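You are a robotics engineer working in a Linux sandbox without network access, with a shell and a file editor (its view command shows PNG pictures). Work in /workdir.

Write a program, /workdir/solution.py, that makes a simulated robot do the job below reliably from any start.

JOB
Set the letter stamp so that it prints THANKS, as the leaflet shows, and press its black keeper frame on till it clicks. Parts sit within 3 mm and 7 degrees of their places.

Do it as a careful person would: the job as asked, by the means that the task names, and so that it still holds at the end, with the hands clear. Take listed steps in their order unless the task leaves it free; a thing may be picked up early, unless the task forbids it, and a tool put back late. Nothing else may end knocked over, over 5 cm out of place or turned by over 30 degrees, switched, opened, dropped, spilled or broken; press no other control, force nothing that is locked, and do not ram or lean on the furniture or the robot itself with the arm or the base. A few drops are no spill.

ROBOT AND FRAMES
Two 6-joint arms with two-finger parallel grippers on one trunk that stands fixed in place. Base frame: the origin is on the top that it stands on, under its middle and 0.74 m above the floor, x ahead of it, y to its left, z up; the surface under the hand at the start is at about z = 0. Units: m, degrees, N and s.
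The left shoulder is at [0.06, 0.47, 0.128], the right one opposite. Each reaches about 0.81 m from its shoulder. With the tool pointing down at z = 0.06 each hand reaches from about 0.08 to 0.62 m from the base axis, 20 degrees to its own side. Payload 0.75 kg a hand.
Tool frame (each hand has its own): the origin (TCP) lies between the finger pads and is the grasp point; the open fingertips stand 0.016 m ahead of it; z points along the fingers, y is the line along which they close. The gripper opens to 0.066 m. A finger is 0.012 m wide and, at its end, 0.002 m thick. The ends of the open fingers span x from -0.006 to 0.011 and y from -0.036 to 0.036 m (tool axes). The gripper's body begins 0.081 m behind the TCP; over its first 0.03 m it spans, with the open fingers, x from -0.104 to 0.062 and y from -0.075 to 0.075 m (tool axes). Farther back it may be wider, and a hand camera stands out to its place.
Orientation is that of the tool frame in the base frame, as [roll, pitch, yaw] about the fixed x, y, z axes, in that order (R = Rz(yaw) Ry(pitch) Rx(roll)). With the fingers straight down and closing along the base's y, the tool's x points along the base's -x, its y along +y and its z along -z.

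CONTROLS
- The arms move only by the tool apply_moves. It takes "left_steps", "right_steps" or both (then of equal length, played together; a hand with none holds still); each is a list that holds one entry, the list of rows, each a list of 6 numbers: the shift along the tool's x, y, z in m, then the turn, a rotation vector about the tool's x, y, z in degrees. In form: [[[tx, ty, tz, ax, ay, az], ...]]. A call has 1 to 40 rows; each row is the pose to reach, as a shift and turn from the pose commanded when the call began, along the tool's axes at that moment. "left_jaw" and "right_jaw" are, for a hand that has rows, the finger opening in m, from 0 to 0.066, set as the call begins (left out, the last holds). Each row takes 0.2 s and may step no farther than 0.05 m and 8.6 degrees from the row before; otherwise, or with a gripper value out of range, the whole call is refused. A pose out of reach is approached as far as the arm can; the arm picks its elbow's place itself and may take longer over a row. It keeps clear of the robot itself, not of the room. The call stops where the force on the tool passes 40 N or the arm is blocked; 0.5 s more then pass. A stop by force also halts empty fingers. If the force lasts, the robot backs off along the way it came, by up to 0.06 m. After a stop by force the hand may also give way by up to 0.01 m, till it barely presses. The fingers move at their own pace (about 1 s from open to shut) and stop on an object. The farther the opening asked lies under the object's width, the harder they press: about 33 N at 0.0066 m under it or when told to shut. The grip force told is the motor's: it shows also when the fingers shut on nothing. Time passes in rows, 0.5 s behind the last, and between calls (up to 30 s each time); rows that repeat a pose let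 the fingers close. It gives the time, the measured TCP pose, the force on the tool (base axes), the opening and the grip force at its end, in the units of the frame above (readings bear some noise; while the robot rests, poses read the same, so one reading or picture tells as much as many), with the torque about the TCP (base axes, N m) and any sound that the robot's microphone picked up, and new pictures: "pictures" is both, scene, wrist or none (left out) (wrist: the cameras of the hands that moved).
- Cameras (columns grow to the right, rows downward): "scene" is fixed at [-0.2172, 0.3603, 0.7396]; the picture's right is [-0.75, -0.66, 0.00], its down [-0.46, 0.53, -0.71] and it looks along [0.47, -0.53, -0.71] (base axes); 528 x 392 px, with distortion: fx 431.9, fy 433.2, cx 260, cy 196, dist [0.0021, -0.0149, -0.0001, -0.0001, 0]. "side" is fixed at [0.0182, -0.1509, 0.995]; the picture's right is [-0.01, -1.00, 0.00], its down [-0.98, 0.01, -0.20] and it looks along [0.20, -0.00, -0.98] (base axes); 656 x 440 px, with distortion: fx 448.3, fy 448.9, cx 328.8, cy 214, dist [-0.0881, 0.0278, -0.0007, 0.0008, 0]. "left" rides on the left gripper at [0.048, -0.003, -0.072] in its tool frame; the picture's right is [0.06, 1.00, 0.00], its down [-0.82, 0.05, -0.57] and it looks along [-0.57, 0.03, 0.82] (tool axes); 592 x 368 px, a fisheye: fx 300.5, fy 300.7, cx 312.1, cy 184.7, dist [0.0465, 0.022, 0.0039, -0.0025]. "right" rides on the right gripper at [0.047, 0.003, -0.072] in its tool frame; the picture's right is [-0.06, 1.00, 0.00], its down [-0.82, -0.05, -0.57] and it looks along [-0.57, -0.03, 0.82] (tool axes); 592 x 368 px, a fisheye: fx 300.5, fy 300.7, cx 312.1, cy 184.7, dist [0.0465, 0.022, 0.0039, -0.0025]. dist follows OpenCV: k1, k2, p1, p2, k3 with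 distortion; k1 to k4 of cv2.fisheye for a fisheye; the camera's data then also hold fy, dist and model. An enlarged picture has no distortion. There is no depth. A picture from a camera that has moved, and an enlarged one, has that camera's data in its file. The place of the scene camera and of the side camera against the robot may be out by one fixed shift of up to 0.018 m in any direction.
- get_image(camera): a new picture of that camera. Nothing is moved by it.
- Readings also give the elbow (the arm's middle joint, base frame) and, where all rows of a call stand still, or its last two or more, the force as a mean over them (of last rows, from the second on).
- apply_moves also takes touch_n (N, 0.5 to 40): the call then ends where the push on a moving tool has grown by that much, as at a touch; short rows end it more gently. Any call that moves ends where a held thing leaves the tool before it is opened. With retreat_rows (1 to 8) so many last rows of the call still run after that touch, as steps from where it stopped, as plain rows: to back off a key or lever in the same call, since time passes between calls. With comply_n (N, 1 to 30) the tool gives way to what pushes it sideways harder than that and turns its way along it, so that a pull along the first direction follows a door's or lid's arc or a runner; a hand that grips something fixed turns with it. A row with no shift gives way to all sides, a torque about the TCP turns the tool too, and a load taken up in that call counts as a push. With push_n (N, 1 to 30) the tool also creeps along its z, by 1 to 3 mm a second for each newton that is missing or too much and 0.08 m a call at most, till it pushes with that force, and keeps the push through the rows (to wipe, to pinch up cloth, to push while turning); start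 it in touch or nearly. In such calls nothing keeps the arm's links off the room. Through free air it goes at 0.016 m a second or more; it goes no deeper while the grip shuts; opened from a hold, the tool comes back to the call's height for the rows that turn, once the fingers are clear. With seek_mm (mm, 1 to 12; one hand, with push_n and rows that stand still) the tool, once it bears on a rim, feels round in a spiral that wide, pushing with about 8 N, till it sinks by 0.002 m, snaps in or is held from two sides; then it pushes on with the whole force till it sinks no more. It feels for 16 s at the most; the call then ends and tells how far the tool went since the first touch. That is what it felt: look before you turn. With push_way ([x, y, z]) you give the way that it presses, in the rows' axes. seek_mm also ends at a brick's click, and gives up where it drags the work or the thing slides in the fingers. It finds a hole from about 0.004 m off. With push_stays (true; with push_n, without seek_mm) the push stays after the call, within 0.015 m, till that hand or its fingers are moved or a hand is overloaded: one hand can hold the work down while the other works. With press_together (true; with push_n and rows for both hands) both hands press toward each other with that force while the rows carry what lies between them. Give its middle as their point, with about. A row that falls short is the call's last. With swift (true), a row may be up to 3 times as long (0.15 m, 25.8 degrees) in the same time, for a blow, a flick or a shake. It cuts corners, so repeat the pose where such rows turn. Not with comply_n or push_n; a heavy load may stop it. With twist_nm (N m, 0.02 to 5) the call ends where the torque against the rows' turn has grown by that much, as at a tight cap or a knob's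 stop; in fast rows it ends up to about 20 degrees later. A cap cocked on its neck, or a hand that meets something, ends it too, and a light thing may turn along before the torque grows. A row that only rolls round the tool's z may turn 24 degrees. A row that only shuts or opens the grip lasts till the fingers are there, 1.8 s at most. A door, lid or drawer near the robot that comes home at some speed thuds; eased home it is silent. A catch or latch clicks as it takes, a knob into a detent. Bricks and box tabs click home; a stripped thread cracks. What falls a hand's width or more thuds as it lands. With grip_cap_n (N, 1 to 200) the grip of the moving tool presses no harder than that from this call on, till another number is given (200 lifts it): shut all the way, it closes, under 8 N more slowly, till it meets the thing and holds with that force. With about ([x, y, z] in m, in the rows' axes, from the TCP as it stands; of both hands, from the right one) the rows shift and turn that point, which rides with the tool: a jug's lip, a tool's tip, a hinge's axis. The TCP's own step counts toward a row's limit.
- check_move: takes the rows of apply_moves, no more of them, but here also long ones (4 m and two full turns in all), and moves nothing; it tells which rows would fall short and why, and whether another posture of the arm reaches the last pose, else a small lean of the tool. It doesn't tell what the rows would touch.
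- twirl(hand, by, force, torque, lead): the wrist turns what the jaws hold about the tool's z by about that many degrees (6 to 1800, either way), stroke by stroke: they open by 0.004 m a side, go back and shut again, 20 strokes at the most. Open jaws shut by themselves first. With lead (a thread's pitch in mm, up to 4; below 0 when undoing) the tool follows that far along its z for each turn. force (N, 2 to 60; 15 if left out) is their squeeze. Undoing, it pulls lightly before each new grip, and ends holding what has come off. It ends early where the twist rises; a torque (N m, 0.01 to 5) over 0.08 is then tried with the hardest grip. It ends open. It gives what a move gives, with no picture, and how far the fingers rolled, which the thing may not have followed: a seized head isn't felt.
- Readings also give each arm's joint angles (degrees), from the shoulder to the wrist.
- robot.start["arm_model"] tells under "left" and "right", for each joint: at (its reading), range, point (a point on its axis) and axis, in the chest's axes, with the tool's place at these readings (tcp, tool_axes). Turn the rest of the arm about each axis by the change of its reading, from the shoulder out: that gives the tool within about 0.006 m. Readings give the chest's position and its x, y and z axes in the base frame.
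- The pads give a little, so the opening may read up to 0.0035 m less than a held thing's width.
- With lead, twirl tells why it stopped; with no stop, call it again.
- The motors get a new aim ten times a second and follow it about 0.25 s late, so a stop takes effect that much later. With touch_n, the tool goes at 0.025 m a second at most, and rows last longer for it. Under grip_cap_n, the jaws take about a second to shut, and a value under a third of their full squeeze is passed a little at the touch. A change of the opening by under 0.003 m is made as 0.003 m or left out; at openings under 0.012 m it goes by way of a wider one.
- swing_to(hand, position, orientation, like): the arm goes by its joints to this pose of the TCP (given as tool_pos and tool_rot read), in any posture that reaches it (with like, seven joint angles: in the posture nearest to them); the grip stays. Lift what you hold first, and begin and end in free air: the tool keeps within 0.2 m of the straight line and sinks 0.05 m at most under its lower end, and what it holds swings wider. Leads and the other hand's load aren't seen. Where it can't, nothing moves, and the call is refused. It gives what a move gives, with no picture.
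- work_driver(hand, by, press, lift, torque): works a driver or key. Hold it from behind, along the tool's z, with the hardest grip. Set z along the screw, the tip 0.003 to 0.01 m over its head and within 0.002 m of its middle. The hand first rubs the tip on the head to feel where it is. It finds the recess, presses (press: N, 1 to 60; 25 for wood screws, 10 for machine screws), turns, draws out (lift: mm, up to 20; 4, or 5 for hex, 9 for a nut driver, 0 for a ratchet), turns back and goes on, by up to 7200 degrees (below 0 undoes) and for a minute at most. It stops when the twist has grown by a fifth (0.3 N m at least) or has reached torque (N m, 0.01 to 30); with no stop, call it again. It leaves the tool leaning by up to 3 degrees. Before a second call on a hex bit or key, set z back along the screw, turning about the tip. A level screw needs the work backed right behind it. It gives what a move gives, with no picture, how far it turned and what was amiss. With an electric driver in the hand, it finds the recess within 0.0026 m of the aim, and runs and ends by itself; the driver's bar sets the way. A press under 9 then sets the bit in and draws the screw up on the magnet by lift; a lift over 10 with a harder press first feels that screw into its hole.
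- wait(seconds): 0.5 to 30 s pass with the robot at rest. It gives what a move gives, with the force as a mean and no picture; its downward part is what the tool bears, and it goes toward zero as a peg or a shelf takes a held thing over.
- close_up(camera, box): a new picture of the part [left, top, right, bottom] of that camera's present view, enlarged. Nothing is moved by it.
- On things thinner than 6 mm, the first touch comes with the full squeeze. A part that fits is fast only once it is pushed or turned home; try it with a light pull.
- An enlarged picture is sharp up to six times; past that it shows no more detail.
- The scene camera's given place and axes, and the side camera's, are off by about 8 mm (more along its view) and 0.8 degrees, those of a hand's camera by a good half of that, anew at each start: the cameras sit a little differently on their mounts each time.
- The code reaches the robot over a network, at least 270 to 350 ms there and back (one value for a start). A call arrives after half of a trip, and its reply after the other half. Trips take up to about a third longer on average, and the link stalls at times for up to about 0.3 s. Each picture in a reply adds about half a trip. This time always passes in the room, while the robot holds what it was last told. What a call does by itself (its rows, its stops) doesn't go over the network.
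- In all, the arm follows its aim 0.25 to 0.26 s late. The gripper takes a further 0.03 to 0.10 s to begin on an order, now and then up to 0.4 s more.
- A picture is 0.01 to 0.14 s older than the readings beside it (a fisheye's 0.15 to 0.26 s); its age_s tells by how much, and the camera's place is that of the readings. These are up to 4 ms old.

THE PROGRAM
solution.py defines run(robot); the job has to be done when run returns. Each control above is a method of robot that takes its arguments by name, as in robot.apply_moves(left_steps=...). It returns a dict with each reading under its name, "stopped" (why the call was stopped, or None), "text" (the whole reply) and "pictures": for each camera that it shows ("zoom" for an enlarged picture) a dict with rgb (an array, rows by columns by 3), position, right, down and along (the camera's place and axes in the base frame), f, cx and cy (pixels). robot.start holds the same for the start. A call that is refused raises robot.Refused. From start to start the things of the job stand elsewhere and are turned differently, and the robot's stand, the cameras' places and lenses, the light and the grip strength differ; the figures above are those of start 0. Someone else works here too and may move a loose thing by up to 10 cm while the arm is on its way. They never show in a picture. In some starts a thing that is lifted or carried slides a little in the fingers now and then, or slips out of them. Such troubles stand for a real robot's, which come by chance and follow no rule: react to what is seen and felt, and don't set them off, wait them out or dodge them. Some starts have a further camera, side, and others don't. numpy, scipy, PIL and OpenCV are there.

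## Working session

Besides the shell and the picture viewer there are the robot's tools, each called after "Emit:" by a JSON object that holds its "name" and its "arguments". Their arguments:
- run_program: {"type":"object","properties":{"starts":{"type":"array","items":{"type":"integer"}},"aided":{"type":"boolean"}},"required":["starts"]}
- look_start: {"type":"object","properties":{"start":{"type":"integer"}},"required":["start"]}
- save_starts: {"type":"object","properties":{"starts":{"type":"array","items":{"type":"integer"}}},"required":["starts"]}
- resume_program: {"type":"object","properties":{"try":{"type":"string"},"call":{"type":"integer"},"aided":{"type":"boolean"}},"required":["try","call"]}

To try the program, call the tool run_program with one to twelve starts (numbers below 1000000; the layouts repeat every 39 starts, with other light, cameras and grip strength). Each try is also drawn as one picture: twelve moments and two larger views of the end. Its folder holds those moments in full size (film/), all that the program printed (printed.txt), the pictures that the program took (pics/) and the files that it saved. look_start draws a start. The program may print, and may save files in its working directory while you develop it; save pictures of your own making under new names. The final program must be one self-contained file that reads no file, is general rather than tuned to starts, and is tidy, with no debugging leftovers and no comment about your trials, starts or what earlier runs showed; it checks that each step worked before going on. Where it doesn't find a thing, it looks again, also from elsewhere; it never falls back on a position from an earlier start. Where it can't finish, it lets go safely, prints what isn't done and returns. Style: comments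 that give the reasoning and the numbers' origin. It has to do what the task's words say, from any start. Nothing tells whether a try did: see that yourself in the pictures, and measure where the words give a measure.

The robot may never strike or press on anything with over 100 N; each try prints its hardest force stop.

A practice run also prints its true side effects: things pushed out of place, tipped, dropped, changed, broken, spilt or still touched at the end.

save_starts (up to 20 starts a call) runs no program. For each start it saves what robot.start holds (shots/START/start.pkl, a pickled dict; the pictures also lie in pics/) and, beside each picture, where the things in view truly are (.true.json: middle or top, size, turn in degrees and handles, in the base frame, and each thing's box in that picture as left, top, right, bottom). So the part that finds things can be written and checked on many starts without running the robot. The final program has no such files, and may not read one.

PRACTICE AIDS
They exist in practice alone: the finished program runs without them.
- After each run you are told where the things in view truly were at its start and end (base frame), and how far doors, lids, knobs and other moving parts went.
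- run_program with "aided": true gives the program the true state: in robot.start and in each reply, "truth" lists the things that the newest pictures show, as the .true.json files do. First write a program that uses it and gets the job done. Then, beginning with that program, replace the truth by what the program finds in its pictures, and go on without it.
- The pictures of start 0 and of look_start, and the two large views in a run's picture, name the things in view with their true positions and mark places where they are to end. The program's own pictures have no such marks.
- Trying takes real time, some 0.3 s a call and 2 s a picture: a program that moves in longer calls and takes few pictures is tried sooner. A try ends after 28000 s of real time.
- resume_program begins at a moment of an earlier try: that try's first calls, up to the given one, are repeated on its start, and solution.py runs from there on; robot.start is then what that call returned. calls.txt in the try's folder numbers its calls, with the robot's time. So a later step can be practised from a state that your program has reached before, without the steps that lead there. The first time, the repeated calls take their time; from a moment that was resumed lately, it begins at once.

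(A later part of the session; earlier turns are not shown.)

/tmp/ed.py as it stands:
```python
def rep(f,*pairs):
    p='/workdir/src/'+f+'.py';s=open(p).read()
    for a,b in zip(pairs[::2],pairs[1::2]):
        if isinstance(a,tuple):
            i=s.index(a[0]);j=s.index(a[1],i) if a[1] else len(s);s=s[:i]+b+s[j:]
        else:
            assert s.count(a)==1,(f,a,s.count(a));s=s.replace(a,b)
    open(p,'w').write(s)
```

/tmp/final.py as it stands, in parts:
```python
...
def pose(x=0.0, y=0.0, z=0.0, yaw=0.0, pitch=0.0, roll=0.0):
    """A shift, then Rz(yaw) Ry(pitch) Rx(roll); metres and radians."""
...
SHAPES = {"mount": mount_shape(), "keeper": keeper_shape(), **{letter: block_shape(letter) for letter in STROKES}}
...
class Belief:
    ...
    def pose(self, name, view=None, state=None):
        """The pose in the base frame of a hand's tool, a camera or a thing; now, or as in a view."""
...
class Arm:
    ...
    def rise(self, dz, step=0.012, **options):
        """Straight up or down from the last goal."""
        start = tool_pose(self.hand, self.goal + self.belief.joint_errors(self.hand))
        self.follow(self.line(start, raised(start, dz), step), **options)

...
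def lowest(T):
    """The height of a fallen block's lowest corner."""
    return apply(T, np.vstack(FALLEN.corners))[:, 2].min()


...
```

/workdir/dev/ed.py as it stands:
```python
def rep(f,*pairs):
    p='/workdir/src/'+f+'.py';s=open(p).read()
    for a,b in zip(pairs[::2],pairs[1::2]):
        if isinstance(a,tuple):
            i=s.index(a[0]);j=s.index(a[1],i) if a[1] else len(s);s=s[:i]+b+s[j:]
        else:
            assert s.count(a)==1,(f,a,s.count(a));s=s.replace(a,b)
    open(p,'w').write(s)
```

```bash
cd /workdir && cat src/20_shapes.py src/30_sight.py
```

```text
# ---------------------------------------------------------------- shapes (given in millimetres)

FAR, NEAR = 1, -1


class Shape:
    """A thing in its own frame: points along its edges, and convex solids that hide what is behind."""

    def __init__(self):
        self.edges = np.zeros((0, 11))      # point, way along, way outward, contrast, side
        self.solids = []                    # the planes of each
        self.corners = []                   # and its corners

    def line(self, start, end, outward, contrast=0, gap=3.0, side=0):
        """contrast is 1 where the thing is brighter than what lies outward, -1 if darker, 0 if either.
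        Some edges show only on the side that is FAR from the camera or NEAR it."""
        start, way = np.array(start, float), np.subtract(end, start)
        count = max(2, int(round(norm(way) / gap)))
        points = (start + (np.arange(count)[:, None] + 0.5) / count * way) * MM
        rest = np.r_[way / norm(way), np.divide(outward, norm(outward)), contrast, side]
        self.edges = np.vstack([self.edges, np.c_[points, np.tile(rest, (count, 1))]])

    def rim(self, x, length, width, z, corner=0.5, hole=False, **kind):
        """A level rectangle round (x, 0), without its rounded corners."""
        a, b, out = length / 2, width / 2, -1 if hole else 1
        for s in (-1, 1):
            self.line((x - a + corner, s * b, z), (x + a - corner, s * b, z), (0, s * out, 0), **kind)
            self.line((x + s * a, corner - b, z), (x + s * a, b - corner, z), (s * out, 0, 0), **kind)

    def solid(self, corners):
        corners = np.array(corners) * MM
        planes = np.unique(ConvexHull(corners).equations.round(7), axis=0)
        self.solids.append(planes + [0, 0, 0, 0.05 * MM])      # a hair smaller, so its own edges show
        self.corners.append(corners)

    def box(self, x, y, length, width, bottom, top):
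        self.solid([(x + a * length / 2, y + b * width / 2, z) for a in (-1, 1) for b in (-1, 1) for z in (bottom, top)])


# All sizes were measured in enlarged pictures. A block's letter has its top toward +y.
PLATE_TOP, BLOCK_TOP = 28.4 * MM, 30 * MM
MOUNT_TOP, POCKET_DEPTH = 25 * MM, 9 * MM
KEEPER_REST = 12 * MM         # the top of the cradle that it lies on at first
KEEPER_BOTTOMS = (KEEPER_REST, 0, MOUNT_TOP, MOUNT_TOP - POCKET_DEPTH + PLATE_TOP)      # or the table, mount or letters
POCKETS = np.array([55, 33, 11, -11, -33, -55])

# The letters as seen from above, that is mirrored: strokes 2.4 mm wide within 10.8 x 14 mm.
STROKES = {
    "T": [[(-5, 5.8), (5, 5.8)], [(0, 6), (0, -7)]],
    "H": [[(-4, 7), (-4, -7)], [(4, 7), (4, -7)], [(-4, 0), (4, 0)]],
    "A": [[(-4.2, -7), (0, 7), (4.2, -7)], [(-2.8, -2.8), (2.8, -2.8)]],
    "N": [[(-4.1, 7), (-4.1, -7), (4.1, 7), (4.1, -7)]],
    "K": [[(4, 7), (4, -7)], [(3, -0.5), (-4.2, 7)], [(1, 1.3), (-4.1, -7)]],
    "S": [[(-3.3, 4), (-1.9, 5.3), (0.2, 5.8), (2.4, 5.2), (3.9, 3), (3.2, 1.2), (1.7, 0.3), (-1.7, -0.3),
           (-3.2, -1.2), (-3.9, -3), (-2.4, -5.2), (-0.2, -5.8), (1.9, -5.3), (3.3, -4)]],
    "E": [[(-4.5, 5.8), (4, 5.8), (4, -5.8), (-4.5, -5.8)], [(4, 0), (-3, 0)]],
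    "Y": [[(-4.1, 7), (0, -0.5), (4.1, 7)], [(0, 0), (0, -7)]],
}
WORD = "THANKS"               # in the leaflet's order; the first goes into the first of POCKETS
SAME_UPSIDE_DOWN = "HNS"


def ink(letter, stroke=2.4):
    """A letter drawn at ten pixels a millimetre round the middle of a square of 25 mm."""
    image = np.zeros((250, 250), np.uint8)
    lines = [np.rint(np.array(corners) * 10 + 125).astype(np.int32) for corners in STROKES[letter]]
    cv2.polylines(image, lines, False, 1, round(stroke * 10))
    return np.pad(image[55:196, 71:180], ((55, 54), (71, 70)))


def add_face(shape, letter, x=0.0, z=0.0):
    """The white plate of a block that stands at (x, 0, z), and the dark letter raised on it."""
    shape.rim(x, 14, 18, z + 28.2, gap=1.5)
    shape.box(x, 0, 15, 19, z, z + 27.6)
    shape.box(x, 0, 14, 18, z + 27.6, z + 28.2)
    for contour in cv2.findContours(ink(letter), cv2.RETR_LIST, cv2.CHAIN_APPROX_NONE)[0]:
        corners = cv2.approxPolyDP(contour, 2, True)[:, 0] / 10 - (12.5 - x, 12.5)
        for start, end in zip(corners, np.roll(corners, -1, 0)):
            if norm(end - start) > 2.6:
                outward = (start[1] - end[1], end[0] - start[0], 0)
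                for height, side in ((30, FAR), (28.4, NEAR)):
                    shape.line((*start, z + height), (*end, z + height), outward, contrast=-1, gap=2, side=side)


def block_shape(letter, close=False):
    """A block on its flange. The creases between its faces of one colour show only from close by."""
    shape = Shape()
    add_face(shape, letter)
    if close:
        shape.rim(0, 15, 19, 9, gap=2, corner=1.5, side=NEAR)
        shape.rim(0, 18, 22, 9, gap=2, side=NEAR)
    shape.rim(0, 18, 22, 9, gap=2, side=FAR)
    shape.rim(0, 18, 22, 2.6, gap=2)
    for a in (-1, 1):
        for b in (-1, 1):
            shape.line((9 * a, 11 * b, 3), (9 * a, 11 * b, 8.6), (a, b, 0), gap=2)
    shape.box(0, 0, 18, 22, 2.6, 9)
    return shape


def fallen_shape():
    """A block that may be seen from any side and whose letter is yet to be read: flange, body and face."""
    shape = Shape()
    for length, width, bottom, top in ((18, 22, 2.6, 9), (15, 19, 9, 27.6)):
        shape.box(0, 0, length, width, bottom - 1.3 * (top == 9), top)
        for z in (bottom, top)[top > 9:]:
            shape.rim(0, length, width, z, gap=2)
        for a in (-0.5, 0.5):
            for b in (-0.5, 0.5):
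                shape.line((length * a, width * b, bottom + 0.5), (length * a, width * b, top - 0.5), (a, b, 0), gap=2)
    shape.box(0, 0, 14, 18, 27.6, 28.4)
    return shape


@lru_cache(maxsize=None)
def mount_shape(letters=""):
    """The mount with some letters set. Their faces are all that shows of it through the keeper's windows."""
    shape = Shape()
    for letter in letters:
        add_face(shape, letter, POCKETS[WORD.index(letter)], (MOUNT_TOP - POCKET_DEPTH) / MM)
    shape.rim(0, 166, 42, 25, contrast=1, corner=6, gap=4)
    shape.rim(0, 166, 42, 0, corner=6, gap=8)
    for x in POCKETS:
        shape.rim(x, 18.6, 22.6, 25, contrast=1, hole=True)
    shape.box(0, 0, 166, 42, 0, 25)
    return shape


def keeper_shape():
    shape = Shape()
    for z in (0, 6):
        shape.rim(0, 166, 42, z, corner=6, gap=5, side=FAR * (z > 0))
        for x in POCKETS:
            shape.rim(x, 17, 21, z, hole=True, gap=4, side=FAR * (z > 0))
    for s in (-1, 1):
        shape.box(0, s * 15.75, 166, 10.5, 0, 6)
        shape.box(s * 73.25, 0, 19.5, 42, 0, 6)
    for x in POCKETS[1:] + 11:
        shape.box(x, 0, 5, 42, 0, 6)
    return shape


SHAPES = {"mount": mount_shape(), "keeper": keeper_shape(), **{letter: block_shape(letter) for letter in STROKES}}
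HELD = {**SHAPES, **{letter: block_shape(letter, close=True) for letter in WORD}}
FALLEN = fallen_shape()


PAD = np.array([4.5, 0, 11]) * MM                          # the middle of what the fingers touch, in the tool's frame
PADS = PAD + np.array([[0, -15, 0], [0, 15, 0]]) * MM      # and of each pad, opened for a block


@lru_cache(maxsize=None)
def fingers_shape(opening):
    """Both fingers in the tool's frame at an opening in millimetres, as the hand cameras show them."""
    shape = Shape()
    for s in (-1, 1):
        def at(x, y, z):
            return np.array([x, s * (opening / 2 + y), z])
        back, front = at(9.4, 2.2, 15.5), at(-0.3, 0, 15.5)
        shape.line(back, at(16.9, 17.5, -21), (1, 0.5 * s, 0.5), contrast=-1)
        shape.line(front, at(-19.8, 5.4, -39), (-1, -s, 0), contrast=-1, gap=4)
        shape.line(at(6.5, 0, 15.5), at(0.7, 0, 15.5), (0, -s, 0.5), contrast=-1, gap=1)
        shape.solid([at(x, y, 15.4) for x in (-0.2, 9.3) for y in (0.1, 2.1)]
                    + [at(x, y, -60) for x, y in ((-27, 7.6), (-27, 33), (24, 7.6), (24, 33))])
        shape.solid([at(x, y, z) for x, z in ((0, -30), (15, -31), (24, -41), (36, -70), (-27, -70)) for y in (5, 35)])
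    return shape


def camera_in_tool(hand):
    """A hand camera's nominal pose in its tool's frame."""
    s = 1 if hand == "right" else -1
    along = np.array([-0.574, -0.0345 * s, 0.818])
    down = np.cross(along, [-0.06 * s, 0.998, 0])
    axes = np.array([np.cross(down, along), down, along])
    T = pose(47.5 * MM, 2.5 * s * MM, -71.5 * MM)
    T[:3, :3] = (axes / norm(axes)[:, None]).T
    return T


CAMERA = {hand: camera_in_tool(hand) for hand in HANDS}


# ---------------------------------------------------------------- fitting a shape to a picture

class View:
    """A picture of a hand camera. Plain pictures are fisheye and enlarged ones pinhole;
    both have the camera's own axes: x right, y down, z along."""

    def __init__(self, hand, picture, joints, width, held=()):
        self.hand, self.lens, self.joints, self.width, self.held = hand, picture, joints, width, list(held)
        self.rgb = picture["rgb"].astype(np.float32)
        self.smooth = cv2.GaussianBlur(self.rgb, (0, 0), 0.8)

    def project(self, points):
        lens, depth = self.lens, np.maximum(points[..., 2], 1e-4)
        scale = 1 / depth
        if lens.get("model") == "fisheye":
            off = np.maximum(norm(points[..., :2]), 1e-9)
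            angle = np.arctan2(off, depth)
            scale = angle * np.polyval(np.r_[lens["dist"][::-1], 1], angle ** 2) / off
        return points[..., :2] * scale[..., None] * [lens["f"], lens.get("fy", lens["f"])] + [lens["cx"], lens["cy"]]

    def contains(self, pixels, margin=1):
        return ((pixels > margin) & (pixels < np.array(self.rgb.shape[1::-1]) - 1 - margin)).all(-1)

    def sample(self, image, pixels):
        return cv2.remap(image, pixels.astype(np.float32), None, cv2.INTER_LINEAR, borderMode=cv2.BORDER_REPLICATE)


def hidden(points, scene):
    """Which points (camera frame) lie behind a solid of the scene, a list of (shape, pose)."""
    out = np.zeros(len(points), bool)
    for shape, T in scene:
        eye = inverse(T)[:3, 3]
        rays = points @ T[:3, :3]
        for planes in shape.solids:
            rate = planes[:, :3] @ rays.T
            share = -(planes[:, :3] @ eye + planes[:, 3])[:, None] / np.where(rate == 0, 1e-12, rate)
            enters = np.where(rate < 0, share, 0).max(0)
            leaves = np.where(rate < 0, 1, share).min(0)
            out |= enters < np.minimum(leaves, 1)
    return out


class Outline:
    """The edges of a shape that show in a view when it has the pose T in the camera's frame."""

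    def __init__(self, view, shape, T, scene):
        points, along, outward = (shape.edges[:, k:k + 3] for k in (0, 3, 6))
        here = apply(T, points)
        pixels = view.project(here)
        shown = view.contains(pixels, 4) & ~hidden(here, [(shape, T)])
        shown &= shape.edges[:, 10] * ((inverse(T)[:3, 3] - points) * outward).sum(1) <= 0
        for way in (-1, 1):      # an edge right beside another thing's outline would be mistaken for it
            shown &= ~hidden(apply(T, points + way * 0.8 * MM * (outward + along)), scene)
        points, along, outward, here = points[shown], along[shown], outward[shown], here[shown]
        self.view, self.pixels, self.contrast = view, pixels[shown], shape.edges[shown, 9]
        # How a point's picture moves as the point moves along the shape's axes.
        flow = np.stack([view.project(here + 1e-5 * axis) - self.pixels for axis in T[:3, :3].T], -1) / 1e-5
        self.along = np.einsum("nij,nj->ni", flow, along)
        self.along /= norm(self.along)[:, None] + 1e-9
        self.across = self.along[:, ::-1] * [1, -1]
        gain = np.einsum("ni,nij->nj", self.across, flow)
        side = np.where((gain * outward).sum(1) < 0, -1, 1)[:, None]
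        self.across, gain = self.across * side, gain * side
        self.slope = np.c_[gain, np.cross(points, gain)]      # pixels outward for a twist of the shape
        self.scale = view.lens["f"] / norm(T[:3, 3])          # pixels a metre

    def strengths(self, reach):
        """Colour change a pixel across each edge, every half pixel from -reach to reach."""
        steps = np.arange(-2 * reach - 1, 2 * reach + 2)[None, :, None] / 2
        line = self.pixels[:, None] + steps * self.across[:, None]
        colours = np.mean([self.view.sample(self.view.smooth, line + k * self.along[:, None]) for k in (-2, 0, 2)], 0)
        change = colours[:, 2:] - colours[:, :-2]
        return norm(change) * (self.contrast[:, None] * change.sum(2) <= 0)

    def offsets(self, reach):
        """How far outward the picture's edge lies from each predicted one; nan where there is none."""
        strength = self.strengths(reach)
        steps = np.arange(-2 * reach, 2 * reach + 1) / 2
        peak = np.zeros_like(strength)
        peak[:, 1:-1] = (strength[:, 1:-1] >= np.maximum(strength[:, :-2], strength[:, 2:])) * strength[:, 1:-1]
        best = np.clip((np.sqrt(peak) * np.exp(-0.5 * (steps / reach) ** 2)).argmax(1), 1, len(steps) - 2)
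        rows = np.arange(len(best))
        before, top, after = (strength[rows, best + k] for k in (-1, 0, 1))
        found = peak[rows, best] > FAINTEST_EDGE
        return np.where(found, steps[best] + 0.25 * (before - after) / np.minimum(before - 2 * top + after, -1e-6), np.nan)


FAINTEST_EDGE = 2.5      # grey levels a pixel; the grain reaches about 2 after smoothing


def best_guess(outline, spread):
    """The likeliest twist, given its covariance spread and how strong the edges are that it lays the outline on.
    The best of many draws are each refined by ever closer draws round them."""
    root = np.linalg.cholesky(spread + 1e-12 * np.eye(6))
    draws, slope = np.random.default_rng(0).standard_normal((5000, 6)), outline.slope @ root
    reach = int(np.clip(3.5 * norm(slope).max(), 3, 90))
    strength = np.sqrt(np.minimum(outline.strengths(reach), 30))

    def merit(tried, blur):
        table = cv2.GaussianBlur(strength, (0, 0), sigmaX=blur + 0.5, sigmaY=0.01)
        columns = np.clip(np.rint(2 * (tried @ slope.T + reach)).astype(int), 0, 4 * reach)
        return table[np.arange(len(table)), columns].sum(-1) / 3 - (tried ** 2).sum(-1) / 2

    best = 1.3 * draws[np.argsort(-merit(1.3 * draws, reach / 8))[:12]]
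    for size, blur in ((0.4, reach / 16), (0.2, reach / 32), (0.08, 0), (0.03, 0)):
        tried = best[:, None] + size * draws[:300]
        best = tried[np.arange(len(best)), merit(tried, blur).argmax(1)]
    return root @ best[merit(best, 0).argmax()]


# share: how many of the edges agree; surprise: the chi-square of the pose against what was expected
Fit = namedtuple("Fit", "pose information pull surprise share")
NO_FIT = Fit(None, None, None, np.inf, 0.0)
TOO_SURPRISING = 40      # for 6 degrees of freedom


def align(view, shape, expected, spread, scene):
    """Lay a shape's edges on the picture's. Its pose in the camera's frame is expected with the covariance spread."""
    outline = Outline(view, shape, expected, scene)
    if len(outline.pixels) < 12:
        return NO_FIT
    T = expected @ from_twist(best_guess(outline, spread))
    prior = np.linalg.inv(spread + 1e-12 * np.eye(6))
    for millimetres in (1.2, 0.7, 0.4):
        outline = Outline(view, shape, T, scene)
        if len(outline.pixels) < 12:
            return NO_FIT
        offsets = outline.offsets(int(np.ceil(1.5 + millimetres * MM * outline.scale)))
        found = np.isfinite(offsets)
        slope, offsets = outline.slope[found], offsets[found]
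        noise = np.hypot(0.4, 0.15 * MM * outline.scale)
        away, step = to_twist(inverse(expected) @ T), np.zeros(6)
        for lenience in (3, 2, 1, 1):
            # Neighbouring points share their errors, so each counts for a third.
            weights = 1 / (3 * noise ** 2 + 3 * ((offsets - slope @ step) / lenience) ** 2)
            information = slope.T @ (slope * weights[:, None])
            step = np.linalg.solve(information + prior, slope.T @ (weights * offsets) - prior @ away)
        T = T @ from_twist(step)
    away = to_twist(inverse(expected) @ T)
    surprise, share = away @ prior @ away, (abs(offsets - slope @ step) < 2 * noise).sum() / len(found)
    return Fit(T, information, prior @ away, surprise, share) if surprise < TOO_SURPRISING else NO_FIT


def spread_of(shift, height, tilt, turn):
    """Covariance of a twist from its standard deviations, in millimetres and degrees."""
    return np.diag(np.array([shift * MM, shift * MM, height * MM, tilt * DEG, tilt * DEG, turn * DEG]) ** 2)
```

```bash
cd /workdir && cat src/50_search.py; python3 dev/final.py
```

```text
# ---------------------------------------------------------------- searching pictures from above

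class Plan:
    """A level grid in the base frame; rows run along y and columns along x."""

    def __init__(self, low, high, cell):
        self.low, self.cell = np.array(low, float), cell
        self.grid = np.stack(np.meshgrid(*(np.arange(a, b, cell) for a, b in zip(low, high))), -1)

    def index(self, places):
        cells = np.rint((np.asarray(places)[..., :2] - self.low) / self.cell).astype(int)
        return np.clip(cells[..., 1], 0, self.grid.shape[0] - 1), np.clip(cells[..., 0], 0, self.grid.shape[1] - 1)

    def look(self, belief, view, z):
        """A view laid on the plane at height z, and how steeply (a cosine, 0 if unseen) it sees each cell."""
        camera = belief.camera(view)
        points = apply(inverse(camera), np.dstack([self.grid, np.full(self.grid.shape[:2], z)]))
        pixels = view.project(points)
        steepness = (camera[2, 3] - z) / norm(points) * view.contains(pixels) * (points[..., 2] > 0.01)
        return view.sample(view.smooth, pixels), steepness * (view.sample(hand_cover(belief, view), pixels) < 0.01)

    def mosaic(self, belief, views, z, feature):
        """feature(image, seen) of the view that sees each cell most steeply, and which cells are seen at all."""
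        best, out = np.full(self.grid.shape[:2], 0.5), None
        for view in views:
            image, steepness = self.look(belief, view, z)
            values, steepness = feature(image, steepness > 0.5), cv2.erode(steepness, np.ones((3, 3)))
            out = np.zeros_like(values) if out is None else out
            out[steepness > best] = values[steepness > best]
            best = np.maximum(best, steepness)
        return out, best > 0.5


def hand_cover(belief, view):
    """The part of a picture that the fingers and what they hold cover."""
    cover = np.zeros(view.rgb.shape[:2], np.float32)
    for name in [view.hand] + view.held:
        T = belief.seen_from(view, name)
        for corners in belief.shape(name, view).corners:
            # The lens bends straight edges, so each solid is drawn from a mesh of small triangles.
            for triangle in ConvexHull(corners).simplices:
                pixels = view.project(apply(T, MESH @ corners[triangle]))
                cv2.fillPoly(cover, [np.rint(np.clip(pixels, -3000, 3000)).astype(np.int32)], 1)
    return cv2.dilate(cover, np.ones((7, 7)))


MESH = np.vstack([np.linspace(a, b, 8) for a, b in zip(np.eye(3), np.roll(np.eye(3), -1, 0))])


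def peaks(score, apart, least, most):
    """Rows and columns of a map's highest local peaks."""
    found = np.argwhere((score >= cv2.dilate(score, np.ones((apart, apart)))) & (score > least))
    return found[np.argsort(-score[tuple(found.T)])[:most]]


def letter_bank():
    """Every letter's face at every 5 degrees and a pixel a millimetre, ready for normalised correlation."""
    faces, masks, labels = [], [], []
    for letter in STROKES:
        face, mask = np.full((250, 250), 0.3, np.float32), np.zeros((250, 250), np.float32)
        face[35:215, 55:195], mask[25:225, 45:205] = 1, 1
        face = cv2.GaussianBlur(face - 0.8 * ink(letter, 2.8), (0, 0), 11)      # as bold and blurred as from afar
        for degrees in range(0, 360, 5):
            turn = cv2.getRotationMatrix2D((124.5, 124.5), -degrees, 1)
            small, inside = (cv2.resize(cv2.warpAffine(image, turn, (250, 250)), (25, 25), interpolation=cv2.INTER_AREA).ravel()
                             for image in (face, mask))
            inside = inside > 0.5
            small = (small - small[inside].mean()) * inside
            faces.append(small / norm(small))
            masks.append(inside)
            labels.append((letter, degrees * DEG))
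    return np.array(faces), np.array(masks[:72], np.float32), labels


FACES, FACE_MASKS, FACE_LABELS = letter_bank()


def likenesses(patches):
    """Correlation of flattened patches with each of FACES."""
    variance = patches ** 2 @ FACE_MASKS.T - (patches @ FACE_MASKS.T) ** 2 / FACE_MASKS.sum(1)
    return patches @ FACES.T / np.tile(np.sqrt(np.maximum(variance, 1)), len(STROKES))


def shows_letter(view, T, letter):
    """Whether the block fitted at T (camera's frame) bears that letter, the right way up."""
    face = np.dstack([*np.mgrid[-12:13, -12:13][::-1] * MM, np.full((25, 25), (PLATE_TOP + BLOCK_TOP) / 2)])
    likeness = likenesses(view.sample(view.smooth, view.project(apply(T, face))).min(2).reshape(1, -1))[0]
    return likeness[FACE_LABELS.index((letter, 0))] > max(likeness.max() - 0.06, 0.4)


def find_letters(belief, view):
    """The upright blocks in a view, as (likeness, letter, pose in the camera's frame), best first."""
    camera = belief.camera(view)
    height = camera[2, 3] - PLATE_TOP
    plan = Plan(camera[:2, 3] - 1.2 * height, camera[:2, 3] + 1.2 * height, MM)
    image, steepness = plan.look(belief, view, (PLATE_TOP + BLOCK_TOP) / 2)
    white = image.min(2)
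    usable = cv2.erode((steepness > 0.62).astype(np.uint8), np.ones((17, 17)), borderValue=0)
    usable[:16], usable[-16:], usable[:, :16], usable[:, -16:] = 0, 0, 0, 0
    plates = cv2.morphologyEx(white, cv2.MORPH_CLOSE, np.ones((5, 5)))
    blobs = (cv2.GaussianBlur(plates, (0, 0), 5) - cv2.GaussianBlur(plates, (0, 0), 12)) * usable
    found = []
    for row, column in peaks(blobs, 15, 3, 40):
        patches = np.lib.stride_tricks.sliding_window_view(white[row - 16:row + 17, column - 16:column + 17], (25, 25))
        likeness = likenesses(patches.reshape(81, -1))
        shift, face = np.unravel_index(likeness.argmax(), likeness.shape)
        letter, yaw = FACE_LABELS[face]
        place = plan.grid[row + shift // 9 - 4, column + shift % 9 - 4]
        found.append((likeness.max(), letter, inverse(camera) @ pose(*place, 0, yaw)))
    return sorted((f for f in found if f[0] > MAYBE), key=lambda f: -f[0])


# Likenesses: faces seen steeply reach 0.85 and more. From aslant they fall to 0.7, where one letter
# may pass for another (up to 0.8) and so may the leaflet's drawings (up to 0.75).
MAYBE, LIKELY, SURE = 0.72, 0.8, 0.85


TABLE = Plan((-0.02, -0.5), (0.64, 0.5), 2 * MM)


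def shades(image, seen):
    """The logarithms of the colours, counted from the table's, which fills most of a view."""
    shade = np.log(image + 5)
    return shade - np.median(shade[seen], 0)


def unlike_table(shade):
    """Whether a colour differs from the table's apart from its brightness. The table's
    own stay under 0.08 in this measure, shadows included; grey things show 0.17 and more."""
    return norm(shade - shade.mean(-1, keepdims=True)) > 0.12


def is_maple(shade):
    """Maple is both brighter and redder than the keeper: 1.5 to 2.5 in this measure against -0.5 to 1, glare included."""
    return np.median(3 * shade[..., 0] - 2 * shade[..., 2]) > 1.25


def edge_ways(image, _):
    """The way across each cell's edge as cosine and sine of twice its angle, so that it is the same
    whichever side is brighter. Its length goes from 0 on the plain table to 1 on any clear edge."""
    shade = np.log(image + 12)
    dx, dy = (cv2.Sobel(shade, -1, *order) / 8 for order in ((1, 0), (0, 1)))
    return np.dstack([(dx ** 2 - dy ** 2).sum(2), (2 * dx * dy).sum(2)]) / ((dx ** 2 + dy ** 2).sum(2)[..., None] + 0.06 ** 2)


def find_bar(belief, views, name):
    """The pose of the mount or the keeper, if it lies level, or None."""
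    bottoms = [0] if name == "mount" else KEEPER_BOTTOMS
    found = [bar for bottom in bottoms for bar in bars_at(belief, views, name, bottom)]
    return max(found, key=lambda bar: bar[0])[1] if found else None


def bars_at(belief, views, name, bottom):
    """Scores and poses of bars with six openings and bare table round them, unlike their drawings
    in the leaflet. Only the mount is maple."""
    edges = SHAPES[name].edges[SHAPES[name].edges[:, 2] > SHAPES[name].edges[:, 2].max() - 0.1 * MM]
    ways, shade = (TABLE.mosaic(belief, views, bottom + edges[0, 2], feature)[0] for feature in (edge_ways, shades))
    ways = cv2.split(cv2.GaussianBlur(ways, (0, 0), 0.7))
    yaws, scores = np.arange(0, 180, 3) * DEG, []
    for yaw in yaws:
        groups = []      # the rails' edges and the rungs' edges must both be there
        for group, across in ((abs(edges[:, 3]) > 0.5, yaw + np.pi / 2), (abs(edges[:, 3]) < 0.5, yaw)):
            cells = np.rint(apply(pose(yaw=yaw), edges[group, :3]) / TABLE.cell).astype(int) + 45
            kernel = np.zeros((91, 91), np.float32)
            np.add.at(kernel, (cells[:, 1], cells[:, 0]), 1 / group.sum())
            field = ways[0] * float(np.cos(2 * across)) + ways[1] * float(np.sin(2 * across))
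            groups.append(np.maximum(cv2.filter2D(field, -1, kernel, borderType=cv2.BORDER_CONSTANT), 0))
        scores.append(np.sqrt(groups[0] * groups[1]))
    score, which = np.max(scores, 0), np.argmax(scores, 0)
    for cell in map(tuple, peaks(score, 31, 0.3, 8)):
        T = pose(*TABLE.grid[cell], bottom, yaws[which[cell]])
        rails, beside = (shade[TABLE.index(apply(T, [[(x * MM, s * y * MM, 0) for x in range(-70, 71, 5)] for s in (-1, 1)]))]
                         for y in (16, 42))
        if unlike_table(beside).mean() < 0.7 and (is_maple(rails) if name == "mount" else not any(map(is_maple, rails))):
            yield score[cell], T
unused: ['_', 'run']
1975 lines; longest 140 ; over 130: 1
```

```bash
cd /workdir && python3 - <<'EOF'
import sys;sys.path.insert(0,'dev')
from ed import rep
rep('70_job','''        with suppress(Setback):
            arm.rise(-lowest(belief.pose(name), SHAPES[name]), step=0.004, touch_n=15)      # the joints' friction alone may read up to that
''','''        with suppress(Setback):      # the joints' friction alone may read up to 15 N
            arm.rise(-lowest(belief.pose(name), SHAPES[name]), step=0.004, touch_n=15)
''')
EOF
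python3 dev/final.py && cp solution.py dev/final_052.py && python3 -m py_compile solution.py && grep -n "open(\|pickle\|truth\|debug" solution.py; md5sum solution.py
```

```text
unused: ['_', 'run']
1975 lines; longest 128 ; over 130: 0
20c8ca3c4bae5977c21181ddf5683fa8  solution.py
```

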